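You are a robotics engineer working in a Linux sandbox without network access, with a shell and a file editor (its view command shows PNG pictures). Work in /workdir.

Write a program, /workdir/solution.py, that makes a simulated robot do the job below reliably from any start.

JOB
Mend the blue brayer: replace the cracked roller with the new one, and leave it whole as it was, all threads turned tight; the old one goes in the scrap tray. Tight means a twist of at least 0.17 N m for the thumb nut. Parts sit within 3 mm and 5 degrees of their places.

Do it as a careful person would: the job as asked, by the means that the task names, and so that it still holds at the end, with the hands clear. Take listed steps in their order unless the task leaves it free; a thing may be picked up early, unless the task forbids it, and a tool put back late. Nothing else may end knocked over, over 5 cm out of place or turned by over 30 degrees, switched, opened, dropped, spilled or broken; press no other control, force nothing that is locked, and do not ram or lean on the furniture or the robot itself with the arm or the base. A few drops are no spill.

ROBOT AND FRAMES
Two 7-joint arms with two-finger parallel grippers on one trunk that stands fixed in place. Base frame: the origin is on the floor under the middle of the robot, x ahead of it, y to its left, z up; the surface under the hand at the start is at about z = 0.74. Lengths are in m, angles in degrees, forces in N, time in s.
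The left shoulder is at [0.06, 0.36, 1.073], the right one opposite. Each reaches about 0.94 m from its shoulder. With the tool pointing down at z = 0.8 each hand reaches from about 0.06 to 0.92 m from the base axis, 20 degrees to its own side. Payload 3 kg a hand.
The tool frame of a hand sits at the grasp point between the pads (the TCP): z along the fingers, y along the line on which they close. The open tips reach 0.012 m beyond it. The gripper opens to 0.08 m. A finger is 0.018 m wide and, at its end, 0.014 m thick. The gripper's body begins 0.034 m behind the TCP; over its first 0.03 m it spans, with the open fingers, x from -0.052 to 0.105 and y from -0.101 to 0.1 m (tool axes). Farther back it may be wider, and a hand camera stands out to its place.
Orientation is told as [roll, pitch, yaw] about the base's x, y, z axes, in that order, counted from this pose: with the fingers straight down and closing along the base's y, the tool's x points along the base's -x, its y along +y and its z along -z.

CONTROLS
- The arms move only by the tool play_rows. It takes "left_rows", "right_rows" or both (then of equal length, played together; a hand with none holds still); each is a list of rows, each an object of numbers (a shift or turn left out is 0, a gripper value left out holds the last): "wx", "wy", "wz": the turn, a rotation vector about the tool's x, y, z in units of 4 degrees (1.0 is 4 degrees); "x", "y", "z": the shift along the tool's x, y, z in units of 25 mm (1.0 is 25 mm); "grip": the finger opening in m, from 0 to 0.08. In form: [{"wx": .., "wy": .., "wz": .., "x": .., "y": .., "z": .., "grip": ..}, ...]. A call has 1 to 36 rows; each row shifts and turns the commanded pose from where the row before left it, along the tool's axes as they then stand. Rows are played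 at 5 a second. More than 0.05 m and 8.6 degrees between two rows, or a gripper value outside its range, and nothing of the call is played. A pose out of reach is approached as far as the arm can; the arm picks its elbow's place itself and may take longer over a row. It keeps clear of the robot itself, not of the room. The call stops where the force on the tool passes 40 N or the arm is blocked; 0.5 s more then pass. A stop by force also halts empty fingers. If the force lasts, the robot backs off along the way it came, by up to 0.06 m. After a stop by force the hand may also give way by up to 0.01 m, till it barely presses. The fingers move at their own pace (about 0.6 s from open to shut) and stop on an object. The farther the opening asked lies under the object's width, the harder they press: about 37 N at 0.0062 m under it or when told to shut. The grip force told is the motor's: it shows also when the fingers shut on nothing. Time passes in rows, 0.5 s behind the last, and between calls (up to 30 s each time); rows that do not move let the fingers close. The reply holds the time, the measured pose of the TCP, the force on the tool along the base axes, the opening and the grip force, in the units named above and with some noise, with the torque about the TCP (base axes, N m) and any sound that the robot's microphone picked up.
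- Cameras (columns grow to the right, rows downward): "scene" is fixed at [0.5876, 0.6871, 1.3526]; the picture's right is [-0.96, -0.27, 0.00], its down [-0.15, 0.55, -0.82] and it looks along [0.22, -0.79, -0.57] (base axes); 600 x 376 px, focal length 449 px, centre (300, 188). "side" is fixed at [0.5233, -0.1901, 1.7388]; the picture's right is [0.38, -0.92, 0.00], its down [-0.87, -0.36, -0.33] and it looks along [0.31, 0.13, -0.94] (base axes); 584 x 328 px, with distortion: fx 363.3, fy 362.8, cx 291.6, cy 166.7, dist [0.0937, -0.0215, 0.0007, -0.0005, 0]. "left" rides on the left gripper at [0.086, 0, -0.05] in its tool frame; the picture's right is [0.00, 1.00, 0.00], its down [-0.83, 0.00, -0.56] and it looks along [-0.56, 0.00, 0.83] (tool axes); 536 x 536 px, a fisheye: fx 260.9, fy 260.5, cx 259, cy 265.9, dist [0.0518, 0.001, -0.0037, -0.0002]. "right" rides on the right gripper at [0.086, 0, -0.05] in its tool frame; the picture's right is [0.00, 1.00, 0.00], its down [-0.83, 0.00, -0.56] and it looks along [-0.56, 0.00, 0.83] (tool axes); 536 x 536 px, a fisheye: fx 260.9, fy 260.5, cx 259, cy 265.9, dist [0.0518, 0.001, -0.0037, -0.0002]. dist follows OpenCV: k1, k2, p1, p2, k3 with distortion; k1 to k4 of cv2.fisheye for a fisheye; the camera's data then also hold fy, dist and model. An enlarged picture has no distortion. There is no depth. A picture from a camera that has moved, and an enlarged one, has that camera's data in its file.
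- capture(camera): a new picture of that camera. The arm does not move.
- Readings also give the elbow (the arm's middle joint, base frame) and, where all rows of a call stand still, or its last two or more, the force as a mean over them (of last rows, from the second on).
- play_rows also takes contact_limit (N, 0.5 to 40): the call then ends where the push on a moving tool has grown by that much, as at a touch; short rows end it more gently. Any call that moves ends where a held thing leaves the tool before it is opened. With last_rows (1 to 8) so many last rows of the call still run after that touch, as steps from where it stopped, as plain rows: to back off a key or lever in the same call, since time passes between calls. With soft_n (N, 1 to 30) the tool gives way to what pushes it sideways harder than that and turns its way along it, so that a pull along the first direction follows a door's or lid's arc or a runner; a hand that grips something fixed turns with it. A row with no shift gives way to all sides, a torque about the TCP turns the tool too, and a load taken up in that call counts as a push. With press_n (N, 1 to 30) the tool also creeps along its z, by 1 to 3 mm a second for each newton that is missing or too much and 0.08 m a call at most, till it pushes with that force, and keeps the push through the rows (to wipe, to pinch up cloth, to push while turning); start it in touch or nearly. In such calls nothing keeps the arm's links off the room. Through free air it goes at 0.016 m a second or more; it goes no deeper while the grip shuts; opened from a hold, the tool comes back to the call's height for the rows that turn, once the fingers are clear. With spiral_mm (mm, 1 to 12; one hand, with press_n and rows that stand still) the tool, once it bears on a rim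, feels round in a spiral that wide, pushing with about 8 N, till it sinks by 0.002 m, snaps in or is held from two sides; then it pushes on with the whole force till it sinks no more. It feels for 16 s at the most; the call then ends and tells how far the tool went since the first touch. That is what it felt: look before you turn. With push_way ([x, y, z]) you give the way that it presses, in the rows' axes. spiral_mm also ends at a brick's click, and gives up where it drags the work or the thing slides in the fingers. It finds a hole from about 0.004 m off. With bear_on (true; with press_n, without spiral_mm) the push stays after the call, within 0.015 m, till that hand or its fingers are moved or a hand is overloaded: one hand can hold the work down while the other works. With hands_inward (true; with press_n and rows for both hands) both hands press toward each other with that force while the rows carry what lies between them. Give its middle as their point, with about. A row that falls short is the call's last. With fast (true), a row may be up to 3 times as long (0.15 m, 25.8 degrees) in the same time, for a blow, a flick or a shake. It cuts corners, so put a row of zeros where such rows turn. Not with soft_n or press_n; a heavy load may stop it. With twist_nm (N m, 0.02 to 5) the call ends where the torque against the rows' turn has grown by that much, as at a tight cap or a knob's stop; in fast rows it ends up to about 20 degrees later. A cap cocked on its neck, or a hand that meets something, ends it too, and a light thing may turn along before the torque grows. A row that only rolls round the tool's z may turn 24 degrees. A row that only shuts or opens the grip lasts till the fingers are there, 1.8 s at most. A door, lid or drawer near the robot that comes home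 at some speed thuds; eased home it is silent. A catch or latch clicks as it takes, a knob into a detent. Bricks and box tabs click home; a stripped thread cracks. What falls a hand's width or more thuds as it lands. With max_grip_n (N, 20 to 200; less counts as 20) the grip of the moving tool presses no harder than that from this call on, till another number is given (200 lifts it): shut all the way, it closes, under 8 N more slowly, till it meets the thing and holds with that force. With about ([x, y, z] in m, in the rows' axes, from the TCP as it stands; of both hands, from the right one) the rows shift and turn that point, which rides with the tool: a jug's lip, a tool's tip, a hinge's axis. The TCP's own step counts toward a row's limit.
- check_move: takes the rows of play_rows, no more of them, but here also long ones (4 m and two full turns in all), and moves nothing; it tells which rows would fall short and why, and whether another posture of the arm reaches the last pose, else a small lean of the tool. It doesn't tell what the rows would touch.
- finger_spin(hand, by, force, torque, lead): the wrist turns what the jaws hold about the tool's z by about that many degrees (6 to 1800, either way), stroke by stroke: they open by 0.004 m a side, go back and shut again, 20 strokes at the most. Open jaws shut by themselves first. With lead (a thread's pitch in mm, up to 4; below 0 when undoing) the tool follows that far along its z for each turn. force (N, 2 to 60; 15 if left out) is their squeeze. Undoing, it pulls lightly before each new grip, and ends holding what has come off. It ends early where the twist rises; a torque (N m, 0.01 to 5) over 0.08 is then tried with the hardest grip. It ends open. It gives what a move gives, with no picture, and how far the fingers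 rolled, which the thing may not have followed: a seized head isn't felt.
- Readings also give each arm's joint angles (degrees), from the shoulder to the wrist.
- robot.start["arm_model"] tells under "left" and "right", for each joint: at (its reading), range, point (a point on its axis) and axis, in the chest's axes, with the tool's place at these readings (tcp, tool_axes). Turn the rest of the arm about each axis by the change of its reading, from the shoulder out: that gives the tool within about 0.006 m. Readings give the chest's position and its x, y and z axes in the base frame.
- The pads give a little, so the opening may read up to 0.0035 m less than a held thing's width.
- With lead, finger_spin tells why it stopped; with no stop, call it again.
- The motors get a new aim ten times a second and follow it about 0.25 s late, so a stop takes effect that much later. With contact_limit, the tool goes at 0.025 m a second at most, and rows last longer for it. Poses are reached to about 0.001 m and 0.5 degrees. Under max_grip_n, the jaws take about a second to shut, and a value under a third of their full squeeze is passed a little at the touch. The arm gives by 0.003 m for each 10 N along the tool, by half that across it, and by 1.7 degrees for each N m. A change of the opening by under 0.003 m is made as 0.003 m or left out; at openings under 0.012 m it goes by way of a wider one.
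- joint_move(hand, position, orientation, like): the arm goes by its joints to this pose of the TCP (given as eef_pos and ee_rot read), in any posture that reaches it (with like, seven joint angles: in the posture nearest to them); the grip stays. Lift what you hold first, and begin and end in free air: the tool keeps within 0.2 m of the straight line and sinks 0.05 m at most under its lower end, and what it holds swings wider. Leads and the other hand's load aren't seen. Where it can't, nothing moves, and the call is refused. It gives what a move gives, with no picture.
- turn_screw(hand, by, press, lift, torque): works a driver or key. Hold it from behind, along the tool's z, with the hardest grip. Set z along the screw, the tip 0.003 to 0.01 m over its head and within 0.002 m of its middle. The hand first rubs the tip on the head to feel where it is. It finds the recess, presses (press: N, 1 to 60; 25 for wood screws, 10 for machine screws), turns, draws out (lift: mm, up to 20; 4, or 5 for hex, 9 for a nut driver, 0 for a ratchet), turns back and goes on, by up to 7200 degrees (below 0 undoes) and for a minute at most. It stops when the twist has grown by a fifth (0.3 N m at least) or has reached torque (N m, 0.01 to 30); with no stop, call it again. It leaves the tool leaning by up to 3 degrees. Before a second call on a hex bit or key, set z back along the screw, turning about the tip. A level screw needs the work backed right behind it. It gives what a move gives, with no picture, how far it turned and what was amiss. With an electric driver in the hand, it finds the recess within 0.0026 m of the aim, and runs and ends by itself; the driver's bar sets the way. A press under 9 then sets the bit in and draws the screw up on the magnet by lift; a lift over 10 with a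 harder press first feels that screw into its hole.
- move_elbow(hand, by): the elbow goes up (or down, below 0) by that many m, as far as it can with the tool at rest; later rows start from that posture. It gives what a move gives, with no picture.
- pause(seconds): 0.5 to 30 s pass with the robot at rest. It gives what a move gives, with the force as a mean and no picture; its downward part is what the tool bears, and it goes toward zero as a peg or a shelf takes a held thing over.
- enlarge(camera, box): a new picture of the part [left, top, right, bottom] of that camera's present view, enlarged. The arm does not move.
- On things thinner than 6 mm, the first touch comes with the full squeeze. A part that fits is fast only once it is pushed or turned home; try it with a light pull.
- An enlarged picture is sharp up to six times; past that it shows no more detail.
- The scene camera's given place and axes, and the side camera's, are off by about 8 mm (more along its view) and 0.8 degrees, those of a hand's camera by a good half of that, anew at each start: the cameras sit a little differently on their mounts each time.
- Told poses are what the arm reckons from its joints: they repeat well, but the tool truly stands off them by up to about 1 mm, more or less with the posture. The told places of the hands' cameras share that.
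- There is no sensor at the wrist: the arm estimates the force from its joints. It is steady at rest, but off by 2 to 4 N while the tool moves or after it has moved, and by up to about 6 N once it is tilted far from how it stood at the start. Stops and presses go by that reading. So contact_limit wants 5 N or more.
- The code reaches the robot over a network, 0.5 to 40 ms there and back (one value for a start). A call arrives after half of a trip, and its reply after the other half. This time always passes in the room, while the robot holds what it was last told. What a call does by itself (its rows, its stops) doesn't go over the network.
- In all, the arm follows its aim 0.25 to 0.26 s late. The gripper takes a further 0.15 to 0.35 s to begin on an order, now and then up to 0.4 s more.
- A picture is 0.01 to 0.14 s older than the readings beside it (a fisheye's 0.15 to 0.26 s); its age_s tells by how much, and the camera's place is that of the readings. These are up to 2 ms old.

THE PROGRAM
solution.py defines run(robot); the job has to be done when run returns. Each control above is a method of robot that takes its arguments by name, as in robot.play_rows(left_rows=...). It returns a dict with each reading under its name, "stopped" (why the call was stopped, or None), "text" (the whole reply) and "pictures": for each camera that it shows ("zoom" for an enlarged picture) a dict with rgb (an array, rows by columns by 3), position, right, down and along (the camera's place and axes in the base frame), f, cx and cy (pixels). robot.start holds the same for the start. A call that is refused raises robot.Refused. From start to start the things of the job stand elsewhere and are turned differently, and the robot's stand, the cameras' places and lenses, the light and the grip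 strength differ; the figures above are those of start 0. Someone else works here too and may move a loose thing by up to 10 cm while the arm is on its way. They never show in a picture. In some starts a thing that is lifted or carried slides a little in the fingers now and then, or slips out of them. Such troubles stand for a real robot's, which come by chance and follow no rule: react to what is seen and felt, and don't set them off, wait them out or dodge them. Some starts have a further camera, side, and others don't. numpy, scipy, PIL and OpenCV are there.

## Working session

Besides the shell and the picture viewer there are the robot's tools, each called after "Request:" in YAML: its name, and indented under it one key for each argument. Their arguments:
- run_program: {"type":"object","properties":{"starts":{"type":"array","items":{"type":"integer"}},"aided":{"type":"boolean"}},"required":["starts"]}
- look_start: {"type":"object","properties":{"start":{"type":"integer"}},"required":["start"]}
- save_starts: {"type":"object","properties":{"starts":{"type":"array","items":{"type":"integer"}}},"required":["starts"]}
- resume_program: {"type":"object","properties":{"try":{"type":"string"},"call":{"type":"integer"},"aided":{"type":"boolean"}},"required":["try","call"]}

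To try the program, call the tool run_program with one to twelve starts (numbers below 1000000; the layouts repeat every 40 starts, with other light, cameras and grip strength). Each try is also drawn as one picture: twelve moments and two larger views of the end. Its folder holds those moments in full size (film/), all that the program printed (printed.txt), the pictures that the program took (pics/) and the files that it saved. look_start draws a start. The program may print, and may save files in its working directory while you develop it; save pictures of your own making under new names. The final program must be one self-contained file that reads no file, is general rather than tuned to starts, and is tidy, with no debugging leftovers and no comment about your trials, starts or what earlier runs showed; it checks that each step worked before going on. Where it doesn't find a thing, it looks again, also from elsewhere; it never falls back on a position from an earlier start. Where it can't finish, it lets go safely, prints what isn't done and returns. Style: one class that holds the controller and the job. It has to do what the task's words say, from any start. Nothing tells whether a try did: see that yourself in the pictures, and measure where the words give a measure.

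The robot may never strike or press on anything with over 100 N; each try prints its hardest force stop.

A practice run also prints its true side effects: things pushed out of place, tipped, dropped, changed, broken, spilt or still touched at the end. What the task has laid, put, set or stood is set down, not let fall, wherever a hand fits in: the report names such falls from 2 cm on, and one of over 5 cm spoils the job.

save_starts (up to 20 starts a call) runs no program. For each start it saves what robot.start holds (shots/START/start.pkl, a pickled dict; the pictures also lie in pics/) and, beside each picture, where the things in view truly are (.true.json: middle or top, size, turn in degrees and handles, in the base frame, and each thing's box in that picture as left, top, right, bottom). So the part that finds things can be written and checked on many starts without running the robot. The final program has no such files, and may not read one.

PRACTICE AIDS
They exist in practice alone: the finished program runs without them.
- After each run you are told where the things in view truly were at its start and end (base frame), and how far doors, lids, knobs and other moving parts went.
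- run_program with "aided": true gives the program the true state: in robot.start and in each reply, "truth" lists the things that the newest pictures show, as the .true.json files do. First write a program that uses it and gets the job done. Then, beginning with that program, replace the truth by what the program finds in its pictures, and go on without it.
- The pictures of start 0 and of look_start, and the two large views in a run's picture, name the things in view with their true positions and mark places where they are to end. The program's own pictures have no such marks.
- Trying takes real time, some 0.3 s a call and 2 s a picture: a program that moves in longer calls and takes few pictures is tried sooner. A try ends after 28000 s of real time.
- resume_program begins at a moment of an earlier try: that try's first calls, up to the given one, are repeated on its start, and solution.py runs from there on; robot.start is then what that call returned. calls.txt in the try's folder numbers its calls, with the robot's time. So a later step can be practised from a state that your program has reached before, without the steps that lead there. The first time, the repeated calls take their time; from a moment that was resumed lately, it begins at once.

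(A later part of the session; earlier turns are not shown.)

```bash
        return shift < 0.012 and angle < 8

    def take(self, item, way):
        """Grips the item. False if that is to be planned again."""
        if not self.approach(way.hand, way.tool, item.opening, self.brayer if item.mounted else item):
            return False
        if item.place is not None and self.cradle.place is not None and apart(item.place, self.cradle.place)[0] < 0.12:
            self.observe(way.hand, self.cradle)
        again = self.ways(item, item.place, [way])
        if not again or apart(again[0].tool, way.tool)[1] > 15:
            return False
        if not self.close_on(way.hand, again[0].tool, item.width, item.opening):
            return False
        if item.mounted:
            self.mount(item, False)
        self.load, self.carrier, self.grasp = item, way.hand, inverse(way.grip)
        return True

    def regard_load(self, *more):
        """Measures how the load sits in the fingers. The pictures, which also show the further points, are given back."""
        hand, item = self.carrier, self.load
        views = self.look(hand, np.concatenate([carry(item.place, item.part.points), *more]))
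        if self.match(views, item, (2, 1, 2, 1, 4, 1), self.tool(hand)):
            self.grasp = inverse(self.tool(hand)) @ item.place
        return views

    def retrieve(self):
        """Finds what has slipped out of the fingers."""
        hand, item = self.carrier, self.load
        self.back_out(hand, item.opening)
        self.find(item)
        return False

    def lay(self, place):
        """Sets the load down at this place and lets go. False if it does not end up there."""
        hand, item = self.carrier, self.load
        ways = self.ways(item, place, [SimpleNamespace(hand=hand, grip=inverse(self.grasp), cost=0)])
        if not ways:
            raise RuntimeError(f"the {hand} hand cannot set the {item.name} down")
        aim = ways[0].tool @ self.grasp
        if not self.travel(hand, raised(ways[0].tool, 0.012)):
            return self.retrieve()
        self.regard_load()
        self.steer(hand, raised(aim, 0.01) @ inverse(self.grasp))
        self.ease(hand, raised(aim, -0.0015) @ inverse(self.grasp))
        self.back_out(hand, item.opening)
        item.place = place
        if not self.observe(hand, item):
            self.find(item)
        return apart(item.place, place)[0] < 0.015

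    def set_aside(self, item, ends):
        """Lays the item on a free spot from which one of the given ways can fetch it."""
        for _ in range(TRIES):
            if self.load:
                held = SimpleNamespace(hand=self.carrier, grip=inverse(self.grasp), cost=0)
                if self.lay(self.free_spot(item, [held], ends)[0]):
                    return
                continue
            starts = self.ways(item, item.place)
            starts = [way for hand in SIDE for way in [w for w in starts if w.hand == hand][:5]]
            if not starts:
                raise RuntimeError(f"no hand can get at the {item.name}")
            place, way = self.free_spot(item, starts, ends)
            if self.take(item, way) and self.lay(place):
                return
        raise RuntimeError(f"the {item.name} would not be set aside")

    def bring(self, item, goal):
        """Takes the item to the goal (None: its seat), by way of a free spot if no one grip suits both ends."""
        for _ in range(TRIES):
            ends = self.ways(item, goal)
            if not ends:
                raise RuntimeError(f"no hand can put the {item.name} where it belongs")
            starts = self.ways(item, item.place, ends)
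            if not starts:
                self.set_aside(item, ends[:12])
            elif self.take(item, starts[0]) and (self.insert() if goal is None else self.lay(goal)):
                return
        raise RuntimeError(f"the {item.name} would not go where it belongs")

    # ------------------------------------------------------------ work on the brayer

    def sight_seat(self, part, views):
        """Corrects the brayer's place from views of the part's seat."""
        return self.match(views, self.brayer, (1.5, 1.5, 0, 0, 0, 0.5), self.brayer.place @ part.seat)

    def seat_points(self, part):
        around = part.part.bounds.half + (0.012, 0.012, 0)
        return carry(self.brayer.place @ part.seat, part.part.bounds.mid + around * CORNERS)

    def insert(self):
        """Lowers the load into its seat: a roller into its slots, the keeper or a nut onto the studs."""
        part = self.load

        def over(height):
            return raised(self.seat_of(part), height) @ inverse(self.grasp)

        def height():
            return part.place[2, 3] - self.seat_of(part)[2, 3]

        if not self.travel("right", over(part.hovers[0])):
            return self.retrieve()
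        for attempt in range(4):
            for hover in part.hovers:
                self.steer("right", over(hover))
                if self.slipped():
                    return self.retrieve()
                self.sight_seat(part, self.regard_load(self.seat_points(part)))
                self.steer("right", over(hover))
            if part.part is not NUT:
                self.ease("right", over(-0.001))
            if part.part is not ROLLER and height() > part.sunk + 0.005 * (part.part is KEEPER):
                self.call("play_rows", right_rows=[{}] * 2, press_n=5, spiral_mm=3 + attempt / 2)
            if self.slipped():
                return self.retrieve()
            if height() < part.sunk:
                break
            self.glide("right", [raised(self.tool("right"), part.hovers[0] - height())], 0.006)
        else:
            raise RuntimeError(f"the {part.name} does not go into its seat")
        if part.part is NUT:
            return self.screw_down(part)
        self.back_out("right", part.opening)
        self.mount(part, True)
        return self.seated("right", part) or self.find(part)

    def seated(self, hand, part):
        """Looks whether a mounted part sits as it should; if not, it counts as loose again."""
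        views = self.look(hand, self.seat_points(part))
        self.sight_seat(part, views)
        self.mount(part, False)
        seat = part.place
        if self.match(views, part, (1, 1, 1.5, 1, 1, 1)) and apart(seat, part.place)[0] < 0.003 and apart(seat, part.place)[1] < 4:
            self.mount(part, True)
        return part.mounted

    def regrip(self, part, yaw):
        """Rows that open the right hand, centre it on a nut, roll it to this yaw in the brayer's axes and shut it."""
        tool, seat = self.tool("right"), self.brayer.place @ part.seat
        now = lean_and_yaw("right", tool)[1]
        centred = upright(raised(seat, NUT_LEVEL)[:3, 3], now)
        path = [tool] + line("right", tool, centred, 0.008)
        return [{"grip": 0.032}, *map(row, path, path[1:]), *rolls(yaw_of(seat) + yaw - now), {}, {"grip": 0}]

    def nut_rise(self, part):
        """How high a nut stands over its seat, as it looks from between the open fingers."""
        self.play("right", self.regrip(part, 90)[:-1])
        views = self.look("right", self.seat_points(part))
        rise = part.place[2, 3] - self.seat_of(part)[2, 3]
        self.sight_seat(part, views)
        part.place = raised(self.seat_of(part), rise)
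        if not self.match(views, part, (0.2, 0.2, 2, 0, 0, 0)):
            raise RuntimeError(f"the {part.name} is not on its stud")
        return part.place[2, 3] - self.seat_of(part)[2, 3]

    def unscrew(self, part):
        """Turns a nut off its stud and ends holding it."""
        on_nut = part.seat @ upright((0, 0, NUT_LEVEL), 90)
        for _ in range(TRIES):
            if self.approach("right", self.brayer.place @ on_nut, 0.032, self.brayer):
                self.steer("right", backed(self.brayer.place @ on_nut, HOVER))
                if self.ease("right", self.brayer.place @ on_nut) < 0.003:
                    break
                self.back_out("right", 0.032)
        else:
            raise RuntimeError(f"the fingers do not get round the {part.name}")
        self.mount(part, False)
        part.tight_rise = self.nut_rise(part)
        for strokes in (3, STROKES_TO_FREE - 1, 4, 4, 4, 6):
            for _ in range(strokes):
                self.play("right", self.regrip(part, part.first_yaw) + rolls(STROKE))
            if self.nut_rise(part) - part.tight_rise > FREE_RISE - 0.001 and self.lift_off(part):
                return
        raise RuntimeError(f"the {part.name} does not come off")

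    def lift_off(self, part):
        """Lifts a nut a little, and looks whether the brayer stays behind."""
        self.play("right", [{"grip": 0}])
        down = self.tool("right")
        self.load, self.carrier = part, "right"
        self.grasp = inverse(down) @ raised(self.seat_of(part), FREE_RISE)
        if self.ease("right", raised(down, 0.008)) < 0.003 and not self.slipped():
            views = self.look("right", self.seat_points(part))
            self.screen(views, self.brayer)
            seat = self.brayer.place @ part.seat
            flat_share = fit(views, self.brayer.part, self.brayer.place, (1, 1, 0, 0, 0, 0.5), seat)[1]
            if flat_share > fit(views, self.brayer.part, raised(self.brayer.place, 0.007), (1, 1, 1, 1, 1, 0.5), seat)[1]:
                return True
        self.ease("right", down)
        self.load = None
        return False

    def turn_down(self, part, step, twist):
        """Makes up to six strokes; tells whether two in a row ended at this twist."""
        resisted = 0
        for _ in range(6):
            self.play("right", self.regrip(part, part.first_yaw + STROKE) + [{"z": 0.028}] * (step > 10))
            resisted = resisted + 1 if self.play("right", rolls(-STROKE, step), twist_nm=twist) else 0
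            if resisted == 2:
                return True
        return False

    def screw_down(self, part):
        """Turns a nut that sits on its stud's tip till it is tight."""
        ahead = yaw_of(self.brayer.place) + part.first_yaw - lean_and_yaw("right", self.tool("right"))[1]
        self.play("right", [{"z": 0.028}, *rolls(ahead, 16)])
        self.load = None
        rise, twist = self.nut_rise(part) - part.tight_rise, 0.25
        for _ in range(8):
            was_down = rise < 0.0008
            tight = self.turn_down(part, 24 if rise > 0.003 else 8, twist)
            rise = self.nut_rise(part) - part.tight_rise
            if tight and rise < 0.0015:
                self.back_out("right", 0.032)
                self.mount(part, True)
                return True
            if was_down:
                twist = 0.2
        raise RuntimeError(f"the {part.name} does not get tight")

    # ------------------------------------------------------------ the job

    def look_round(self):
        self.survey([self.board, self.brayer])
        if self.brayer.place is None:
            self.find(self.brayer)
        self.calibrate_surely("left")
        self.find(self.tray, ["left", "right"])
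        self.calibrate_surely("right")
        self.survey([self.board, self.new, self.cradle])
        if self.new.place is None:
            self.find(self.new)

    def steady_brayer(self):
        """Brings the brayer and the new roller well within reach, and holds the brayer by its handle."""
        for _ in range(TRIES):
            self.bench = self.choose_bench()
            ends = self.ways(self.new, None)
            if (least_gap([(self.new.bulk, self.new.place)], self.work_space(self.bench)) < 0.008
                    or self.new.place[1, 3] > self.bench[1, 3] or not self.ways(self.new, self.new.place, ends)):
                self.set_aside(self.new, ends)
            if self.bench is not self.brayer.place:
                ways = self.ways(self.brayer, self.brayer.place, self.ways(self.brayer, self.bench))
                if ways and self.take(self.brayer, ways[0]):
                    self.home = self.home if self.home is not None else self.brayer.place
                    self.lay(self.bench)
            elif (self.approach("left", self.bench @ HOLD, 0.05, self.brayer)
                  and self.close_on("left", self.brayer.place @ HOLD, 0.0273, 0.05)):
                self.steadied = True
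                return
        raise RuntimeError("the brayer cannot be held for the work")

    def take_apart(self):
        for part in self.nuts:
            self.unscrew(part)
            self.set_aside(part, self.ways(part, None))
        for part in (self.keeper, self.old):
            self.set_aside(part, self.ways(part, None))

    def put_together(self):
        for part in (self.new, self.keeper, *self.nuts):
            self.bring(part, None)

    def release_brayer(self):
        self.travel("right", REST["right"])
        self.steadied, self.bench = False, None
        self.back_out("left", 0.05)

    def scrap_old_roller(self):
        self.find(self.tray, ["left", "right"])
        self.bring(self.old, self.tray.place @ raised(self.old.rest, 0.004))

    def put_brayer_back(self):
        if self.home is not None:
            self.bring(self.brayer, self.home)

    def withdraw(self):
        """Sets down whatever is held, lets go and takes both hands away."""
        if self.load:
            hand, item = self.carrier, self.load
            self.ease(hand, raised(self.tool(hand), -lowest([(item.bulk, item.place)])))
            self.back_out(hand, item.opening)
        if self.steadied:
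            self.back_out("right", max(self.gap("right"), 0.032))
            self.release_brayer()
        for hand in SIDE:
            self.travel(hand, REST[hand])

    def run(self):
        steps = [(self.look_round, "find the things"), (self.steady_brayer, "hold the brayer"),
                 (self.take_apart, "take the cracked roller out"), (self.put_together, "fit the new roller and tighten the nuts"),
                 (self.release_brayer, "let go of the brayer"), (self.scrap_old_roller, "put the cracked roller in the scrap tray"),
                 (self.put_brayer_back, "put the brayer back")]
        try:
            while steps:
                steps[0][0]()
                steps.pop(0)
            print("The brayer is mended and the cracked roller lies in the scrap tray.")
        except (RuntimeError, self.robot.Refused) as trouble:
            print(f"Stopped: {trouble}. Not done: {'; '.join(name for _, name in steps)}.")
        try:
            self.withdraw()
        except (RuntimeError, self.robot.Refused) as trouble:
            print(f"The hands are not fully withdrawn: {trouble}.")


def run(robot):
    Mender(robot).run()
EOF
cat >> fit.py <<'EOF'


def agree(seen, part, place, known):
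    """The one place on the table, and the correction of the camera, that bring several sightings of a part to agree.

    seen holds each sighting's views and the place that they gave; known is the correction made before.
    """
    sights = []
    for views, own in seen:
        for view in views:
            points = in_sight(view, part, own)[0][::10]
            if len(points):
                sights.append((view.camera, points, carry(inverse(view.camera) @ own, points), len(views)))

    def unpack(x):
        return place @ flat(x[0] / 1000, x[1] / 1000, x[2], 0), nudge(np.eye(4), x[3:] / 1000)

    def misses(x):
        at, correction = unpack(x)
        out = [offset(np.eye(4), known @ correction) / (0.005, 0.005, 0.005, 0.01, 0.01, 0.01)]
        for camera, points, theirs, shared in sights:
            ours = carry(inverse(camera @ correction) @ at, points)
            miss = ours * (np.linalg.norm(theirs, axis=1) / np.linalg.norm(ours, axis=1))[:, None] - theirs
            out.append(miss.ravel() / 0.0003 * math.sqrt(8 / len(points) / shared))
        return np.concatenate(out)

    return unpack(least_squares(misses, np.zeros(9)).x)
EOF
python3 - <<'EOF'
s=open('geo.py').read()
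s=s.replace('maximum_filter, maximum_filter1d, uniform_filter1d','maximum_filter, maximum_filter1d, minimum_filter, uniform_filter1d')
s=s.replace('''# tool axes when roll, pitch and yaw are all zero
''','''# tool axes when roll, pitch and yaw are all zero
CORNERS = np.array([(x, y, z) for x in (-1, 1) for y in (-1, 1) for z in (-1, 1)])
''')
s=s.replace('''    least = 0.04
    for one''','''    least = 0.04
    if math.dist(carry(at_a, a.bounds.mid), carry(at_b, b.bounds.mid)) > a.radius + b.radius + least:
        return least
    for one''')
s=s.replace('''    return SimpleNamespace(solids=solids, points=points, tangents=np.cross(n1, n2), outward=n1 + n2, pitch=pitch,
                           bounds=box(*1000 * np.c_[points.min(0), points.max(0)].ravel()))''','''    bounds = box(*1000 * np.c_[points.min(0), points.max(0)].ravel())
    return SimpleNamespace(solids=solids, points=points, tangents=np.cross(n1, n2), outward=n1 + n2, pitch=pitch,
                           bounds=bounds, radius=np.linalg.norm(bounds.half))''')
open('geo.py','w').write(s)
s=open('parts.py').read()
s=s.replace('''spins=(np.eye(4),), **more):''','''spins=(np.eye(4),),
          slack=(4, 4, 0, 0, 0, 3), **more):''').replace("spins=spins, place=None","spins=spins, slack=slack, place=None")
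s=s.replace("rest=pose((0, 0, ROLLER_RADIUS)), width","rest=pose((0, 0, ROLLER_RADIUS)), slack=(4, 4, 4, 0, 3, 3), width")
s=s.replace('rest=turn("y", 27))','rest=turn("y", 27), slack=(4, 15, 3, 1, 0.5, 2))')
s=s.replace('period=1, width=0.024, opening=0.036,','period=1, width=0.024, opening=0.036,\n                 slack=(4, 4, 0, 0, 0, 0),')
open('parts.py','w').write(s)
EOF
python3 -c "import main; print('ok')"
```

```text
ok
```

```bash
cd /workdir; ls; ls src src/old; wc -l src/*.py
```

```text
devlib.py
exp1.py
exp10.py
exp11.py
exp12.py
exp13.py
exp2.py
exp3.py
exp4.py
exp5.py
exp6.py
exp7.py
exp8.py
exp9.py
gview.py
mont.py
pics
runs
shots
solution.py
src
start0
tools_list.py
view
src:
build.py
corr6.npy
data.py
dbg.py
dims.json
dims2.json
find.py
fit.py
geo.py
main.py
old
parts.py
plan.py
t1.py
t10.py
t2.py
t3.py
t4.py
t5.py
t6.py
t7.py
t8.py
t9.py
x17.py
x18.py
x19.py
x20.py
x21.py
x22.py
x23.py
xctl.py

src/old:
find.py
fit.py
geo.py
parts.py
     7 src/build.py
    33 src/data.py
    30 src/dbg.py
    67 src/find.py
   141 src/fit.py
   224 src/geo.py
   697 src/main.py
   108 src/parts.py
    73 src/plan.py
    17 src/t1.py
    27 src/t10.py
    58 src/t2.py
    25 src/t3.py
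    15 src/t4.py
     8 src/t5.py
    22 src/t6.py
    19 src/t7.py
    12 src/t8.py
    29 src/t9.py
    62 src/x17.py
    25 src/x18.py
    45 src/x19.py
    21 src/x20.py
    14 src/x21.py
    24 src/x22.py
    14 src/x23.py
    66 src/xctl.py
  1883 total
```

```bash
cd /workdir/src; cat geo.py fit.py
```

```text
"""Mends the brayer: swaps its cracked roller for the new one and puts the old one in the scrap tray.

The left hand steadies the brayer by its handle while the right one works on it. Things are found in the hand
cameras' pictures by their colours and outlines, and are looked at again just before each grip and each fitting.
Places are 4 x 4 matrices in the base frame, in m; the sizes of parts are given in mm.
"""
import functools
import math
from types import SimpleNamespace

import cv2
import numpy as np
from scipy.ndimage import maximum_filter, maximum_filter1d, minimum_filter, uniform_filter1d
from scipy.optimize import least_squares
from scipy.spatial.transform import Rotation

TABLE = 0.74
DOWN = np.diag([-1.0, 1.0, -1.0])       # tool axes when roll, pitch and yaw are all zero
CORNERS = np.array([(x, y, z) for x in (-1, 1) for y in (-1, 1) for z in (-1, 1)])


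# ---------------------------------------------------------------- poses

def pose(position=(0, 0, 0), axes=np.eye(3)):
    out = np.eye(4)
    out[:3, :3], out[:3, 3] = axes, position
    return out


def turn(axis, degrees):
    return pose(axes=Rotation.from_euler(axis, degrees, degrees=True).as_matrix())


def flat(x, y, yaw, z=TABLE):
    return pose((x, y, z)) @ turn("z", yaw)


def upright(position, yaw):
    """A tool pose with the fingers straight down."""
    return pose(position) @ turn("z", yaw) @ pose(axes=DOWN)


def inverse(a):
    return pose(-a[:3, :3].T @ a[:3, 3], a[:3, :3].T)


def raised(a, height):
    return pose((0, 0, height)) @ a


def backed(tool, length):
    return tool @ pose((0, 0, -length))


def carry(a, points):
    return np.asarray(points, float) @ a[:3, :3].T + a[:3, 3]


def nudge(a, step):
    """The pose shifted and turned along its own axes (three lengths, a rotation vector)."""
    return a @ pose(step[:3], Rotation.from_rotvec(step[3:]).as_matrix())


def offset(a, b):
    """The step that nudge needs to get from a to b."""
    d = inverse(a) @ b
    return np.r_[d[:3, 3], Rotation.from_matrix(d[:3, :3]).as_rotvec()]


def apart(a, b):
    """How far two poses differ, in m and in degrees."""
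    step = offset(a, b)
    return np.linalg.norm(step[:3]), math.degrees(np.linalg.norm(step[3:]))


def yaw_of(a):
    return math.degrees(math.atan2(a[1, 0], a[0, 0]))


def wrap(degrees):
    return (degrees + 180) % 360 - 180


# ---------------------------------------------------------------- shapes made of boxes and rods

def box(x0, x1, y0, y1, z0, z1, axis=None):
    lo, hi = np.minimum([x0, y0, z0], [x1, y1, z1]), np.maximum([x0, y0, z0], [x1, y1, z1])
    return SimpleNamespace(mid=(lo + hi) / 2000, half=(hi - lo) / 2000, axis=axis)


def rod(axis, start, end, radius, a=0.0, b=0.0):
    """A cylinder along the axis 0, 1 or 2; a and b are its other two coordinates."""
    spans = [(a - radius, a + radius), (b - radius, b + radius)]
    spans.insert(axis, (start, end))
    return box(*spans[0], *spans[1], *spans[2], axis=axis)


def pair(x0, x1, *rest):
    return [box(x0, x1, *rest), box(-x0, -x1, *rest)]


def shifted(solids, place):
    return [SimpleNamespace(mid=s.mid + place[:3, 3], half=s.half, axis=s.axis) for s in solids]


def distance(solids, points):
    """Signed distance from each point to the nearest solid."""
    best = np.full(points.shape[:-1], np.inf)
    for s in solids:
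        rel = np.abs(points - s.mid)
        if s.axis is None:
            gaps = rel - s.half
        else:
            i, j = (s.axis + 1) % 3, (s.axis + 2) % 3
            gaps = np.stack([rel[..., s.axis] - s.half[s.axis], np.hypot(rel[..., i], rel[..., j]) - s.half[i]], -1)
        best = np.minimum(best, np.linalg.norm(np.maximum(gaps, 0), axis=-1) + np.minimum(gaps.max(-1), 0))
    return best


def hidden(solids, points, eye):
    """Which points have a solid between them and the eye."""
    ray = eye - points
    ray = np.where(np.abs(ray) < 1e-9, 1e-9, ray)
    out = np.zeros(len(points), bool)
    for s in solids:
        rel = points - s.mid
        t0, t1 = (-s.half - rel) / ray, (s.half - rel) / ray
        enter, leave = np.minimum(t0, t1).max(1), np.maximum(t0, t1).min(1)
        if s.axis is not None:
            across = [(s.axis + 1) % 3, (s.axis + 2) % 3]
            p, d = rel[:, across], ray[:, across]
            a, b = (d * d).sum(1), (p * d).sum(1)
            disc = b * b - a * ((p * p).sum(1) - s.half[across[0]] ** 2)
            root = np.sqrt(np.maximum(disc, 0))
            enter, leave = np.maximum(enter, (-b - root) / a), np.minimum(leave, (-b + root) / a)
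        out |= (leave > np.maximum(enter, 0)) & (enter < 1)
    return out


def rim(s, side, pitch):
    """Points round one end of a rod, with the two directions that lead out of it there."""
    i, j = (s.axis + 1) % 3, (s.axis + 2) % 3
    angles = np.linspace(0, 2 * np.pi, max(12, int(2 * np.pi * s.half[i] / pitch)), endpoint=False)
    radial = np.outer(np.cos(angles), np.eye(3)[i]) + np.outer(np.sin(angles), np.eye(3)[j])
    axial = np.tile(side * np.eye(3)[s.axis], (len(angles), 1))
    return s.mid + radial * s.half[i] + axial * s.half[s.axis], radial, axial


def along(s, axis, pitch):
    count = max(1, round(2 * s.half[axis] / pitch))
    return s.mid + np.outer((np.arange(count) + 0.5) / count * 2 - 1, np.eye(3)[axis] * s.half[axis])


def shape(solids, holes=(), pitch=0.0025):
    """A rigid part: its solids, and points along its sharp outer edges and round its holes' mouths."""
    edges = []
    for s in solids:
        if s.axis is not None:
            edges += [rim(s, side, pitch) for side in (-1, 1)]
            continue
        for axis in range(3):
            line = along(s, axis, pitch)
            for a, b in ((-1, -1), (-1, 1), (1, -1), (1, 1)):
                n1, n2 = a * np.eye(3)[(axis + 1) % 3], b * np.eye(3)[(axis + 2) % 3]
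                edges.append((line + (n1 + n2) * s.half, np.tile(n1, (len(line), 1)), np.tile(n2, (len(line), 1))))
    points, n1, n2 = (np.concatenate(c) for c in zip(*edges))
    free = np.all([distance(solids, points + 3e-4 * n) > 0 for n in (n1 + n2, n1 - n2, n2 - n1)], axis=0)
    edges = [(points[free], n1[free], n2[free])] + [rim(s, side, pitch / 2) for s in holes for side in (-1, 1)]
    points, n1, n2 = (np.concatenate(c) for c in zip(*edges))
    bounds = box(*1000 * np.c_[points.min(0), points.max(0)].ravel())
    return SimpleNamespace(solids=solids, points=points, tangents=np.cross(n1, n2), outward=n1 + n2, pitch=pitch,
                           bounds=bounds, radius=np.linalg.norm(bounds.half))


def gap_between(a, at_a, b, at_b):
    """The least distance between two placed shapes; exact only where it is under 4 cm."""
    least = 0.04
    if math.dist(carry(at_a, a.bounds.mid), carry(at_b, b.bounds.mid)) > a.radius + b.radius + least:
        return least
    for one, other, relation in ((a, b, inverse(at_b) @ at_a), (b, a, inverse(at_a) @ at_b)):
        points = carry(relation, one.points)
        points = points[np.all(np.abs(points - other.bounds.mid) < other.bounds.half + least, axis=1)]
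        if len(points):
            least = min(least, distance(other.solids, points).min())
    return least


def outline(part, eye):
    """The edge and silhouette points of a part that an eye (in the part's axes) can see, with tangents."""
    groups = [(part.points, part.tangents, part.outward)]
    for s in part.solids:
        if s.axis is None:
            continue
        axial = np.eye(3)[s.axis]
        to_eye = (eye - s.mid) * (1 - axial)
        span, radius = np.linalg.norm(to_eye), s.half[(s.axis + 1) % 3]
        if span > 1.5 * radius:
            line = along(s, s.axis, part.pitch)
            for side in (-1, 1):
                n = (radius * to_eye + side * math.sqrt(span ** 2 - radius ** 2) * np.cross(axial, to_eye)) / span ** 2
                groups.append((line + radius * n, np.tile(axial, (len(line), 1)), np.tile(n, (len(line), 1))))
    points, tangents, outward = (np.concatenate(c) for c in zip(*groups))
    seen = ~hidden(part.solids, points + 1.5e-4 * outward, eye)
    return points[seen], tangents[seen]


# ---------------------------------------------------------------- pictures

def project(lens, points):
    """Pixels of points given in the camera's axes (right, down, along)."""
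    x, y, z = points[..., 0], points[..., 1], points[..., 2]
    if lens.get("model") == "fisheye":
        r = np.hypot(x, y) + 1e-12
        angle = np.arctan2(r, z)
        scale = angle * np.polyval([*lens["dist"][::-1], 1], angle ** 2) / r
    else:
        scale = 1 / np.maximum(z, 1e-4)
    return np.stack([lens["cx"] + lens["f"] * x * scale, lens["cy"] + lens.get("fy", lens["f"]) * y * scale], -1)


def sample(image, pixels):
    grid = pixels.reshape(-1, pixels.shape[-2], 2).astype(np.float32)
    out = cv2.remap(image, grid, None, cv2.INTER_LINEAR, borderMode=cv2.BORDER_REPLICATE)
    return out.reshape(*pixels.shape[:-1], *image.shape[2:])
from geo import *

DRAWS = np.random.default_rng(0).normal(size=(4000, 6)) * np.linspace(0, 1, 4000)[:, None] ** 0.2


def edge_image(rgb):
    """Brightness and two colour differences, lightly smoothed."""
    mix = np.float32([[0.33, 0.34, 0.33], [1, -1, 0], [0.5, 0.5, -1]])
    return cv2.GaussianBlur(cv2.transform((rgb.astype(np.float32) / 255) ** 0.7, mix), (0, 0), 0.8)


def in_picture(view, points):
    """Which points of the room this view shows, behind none of its screens."""
    local = carry(inverse(view.camera), points)
    pixels = project(view.lens, local)
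    seen = np.all((pixels > 4) & (pixels < np.array(view.rgb.shape[1::-1]) - 5), axis=1)
    seen &= local[:, 2] > 0.52 * np.linalg.norm(local, axis=1)
    for solids, at in view.screens:
        seen[seen] = ~hidden(solids, carry(inverse(at), points[seen]), (inverse(at) @ view.camera)[:3, 3])
    return seen


def in_sight(view, part, place):
    """The part's outline points that this view shows, with their tangents, in the part's axes."""
    points, tangents = outline(part, (inverse(place) @ view.camera)[:3, 3])
    seen = in_picture(view, carry(place, points))
    return points[seen], tangents[seen]


def trace(view, points, tangents, pivot, local):
    """Pixels and normals of an outline, pixels per metre, and its motion along the normals as the pivot is nudged."""
    def pixels_of(step, where):
        return project(view.lens, carry(inverse(view.camera) @ nudge(pivot, step) @ local, where))

    pixels = pixels_of(np.zeros(6), points)
    way = pixels_of(np.zeros(6), points + 1e-4 * tangents) - pixels
    normal = way[:, ::-1] * [1, -1] / (np.linalg.norm(way, axis=1, keepdims=True) + 1e-12)
    slope = np.stack([((pixels_of(step, points) - pixels) * normal).sum(1) for step in 1e-5 * np.eye(6)], 1) / 1e-5
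    scale = view.lens["f"] / np.linalg.norm(carry(pivot @ local, points) - view.camera[:3, 3], axis=1)
    return pixels, normal, scale, slope


def edges_across(view, pixels, normal, reach):
    """For each point, the offsets and strengths of the picture's edges along its normal."""
    steps = np.arange(-reach - 2, reach + 3)
    line = pixels[:, None] + steps[:, None] * normal[:, None]
    side = normal[:, None, ::-1] * [1.5, -1.5]
    before, middle, after = (sample(view.image, line + k * side) for k in (-1, 0, 1))
    profile = (before + middle + after) / 3
    across = np.linalg.norm(profile[:, 2:] - profile[:, :-2], axis=-1) / 2
    lengthwise = np.linalg.norm(after - before, axis=-1)[:, 2:-2] / 3
    a, b, c = across[:, :-2], across[:, 1:-1], across[:, 2:]
    peak = (b > a) & (b >= c) & (b > 2 * lengthwise)
    offsets = steps[2:-2] + np.where(peak, (a - c) / np.where(peak, 2 * (a - 2 * b + c), 1), 0)
    return offsets, peak * b ** 2 / (b ** 2 + 0.015 ** 2)


def hunt(views, part, pivot, local, slack, width):
    """A few distinct nudges within the slack that lay most of the outline on edges."""
    steps, total, count = DRAWS * slack, np.zeros(len(DRAWS)), 1
    for view in views:
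        points, tangents = in_sight(view, part, pivot @ local)
        every = 1 + len(points) // 300
        if len(points) >= 8:
            pixels, normal, scale, slope = trace(view, points[::every], tangents[::every], pivot, local)
            moves = np.clip(np.round(np.einsum("dk,nk->dn", steps, slope)), -150, 150).astype(int)
            reach = np.abs(moves).max() + 1
            strength = edges_across(view, pixels, normal, reach)[1]
            near = max(1, round(0.7 * width * np.median(scale)))
            strength = uniform_filter1d(maximum_filter1d(strength, 2 * near + 1, axis=1), 2 * near + 1, axis=1)
            total += every * strength[np.arange(len(pixels)), moves + reach].sum(1)
            count += len(points)
    merit, best = total / count - 0.004 * (DRAWS ** 2).sum(1), []
    for _ in range(3):
        best.append(steps[merit.argmax()])
        merit[np.linalg.norm((steps - best[-1]) * [1, 1, 1, 0.03, 0.03, 0.03], axis=1) < 2.5 * width] = -1
    return best


def polish(views, part, pivot, local, slack, width, step):
    """Draws the outline onto the nearest edges; gives the nudge and the share of the outline that lies on edges."""
    prior = 1 / slack ** 2
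    for stage, spread in enumerate(np.geomspace(width, 0.00025, 9)):
        if stage % 5 == 0:
            shown = [(view, *in_sight(view, part, nudge(pivot, step) @ local)) for view in views]
        matrix, vector, support = np.diag(prior), -prior * step, [np.zeros(10)]
        for view, points, tangents in shown:
            if len(points) >= 8:
                pixels, normal, scale, slope = trace(view, points, tangents, nudge(pivot, step), local)
                sigma = np.maximum(spread * scale, 0.7)[:, None]
                offsets, strength = edges_across(view, pixels, normal, int(min(2.5 * sigma.max(), 40)) + 1)
                pull = strength * np.exp(-0.5 * (offsets / sigma) ** 2)
                total = pull.sum(1)
                weight = total / (total + 0.3) / (3 * sigma[:, 0]) ** 2
                matrix = matrix + slope.T @ (slope * weight[:, None])
                vector = vector + slope.T @ ((pull * offsets).sum(1) / (total + 1e-9) * weight)
                support.append((strength * (np.abs(offsets) < 2.2 * sigma)).max(1))
        step = step + np.linalg.solve(matrix, vector)
    return step, float(np.concatenate(support).mean())


def fit(views, part, place, slack, pivot=None):
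    """The place at which the part's outline best meets the pictures' edges, and the share of it that does.

    slack holds the likely errors of the given place along and about the pivot's axes, in mm and degrees.
    """
    pivot = place if pivot is None else pivot
    local = inverse(pivot) @ place
    slack = np.r_[np.array(slack[:3]) / 1000, np.radians(slack[3:])] + 1e-6
    width = np.clip(0.3 * slack[:3].max(), 0.0006, 0.002)
    starts = [np.zeros(6)] + hunt(views, part, pivot, local, slack, width)
    results = [polish(views, part, pivot, local, slack, width, step) for step in starts]
    step, share = max(results, key=lambda r: r[1] - 0.002 * ((r[0] / slack) ** 2).sum())
    return nudge(pivot, step) @ local, share


def agree(seen, part, place, known):
    """The one place on the table, and the correction of the camera, that bring several sightings of a part to agree.

    seen holds each sighting's views and the place that they gave; known is the correction made before.
    """
    sights = []
    for views, own in seen:
        for view in views:
            points = in_sight(view, part, own)[0][::10]
            if len(points):
                sights.append((view.camera, points, carry(inverse(view.camera) @ own, points), len(views)))

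    def unpack(x):
        return place @ flat(x[0] / 1000, x[1] / 1000, x[2], 0), nudge(np.eye(4), x[3:] / 1000)

    def misses(x):
        at, correction = unpack(x)
        out = [offset(np.eye(4), known @ correction) / (0.005, 0.005, 0.005, 0.01, 0.01, 0.01)]
        for camera, points, theirs, shared in sights:
            ours = carry(inverse(camera @ correction) @ at, points)
            miss = ours * (np.linalg.norm(theirs, axis=1) / np.linalg.norm(ours, axis=1))[:, None] - theirs
            out.append(miss.ravel() / 0.0003 * math.sqrt(8 / len(points) / shared))
        return np.concatenate(out)

    return unpack(least_squares(misses, np.zeros(9)).x)
```

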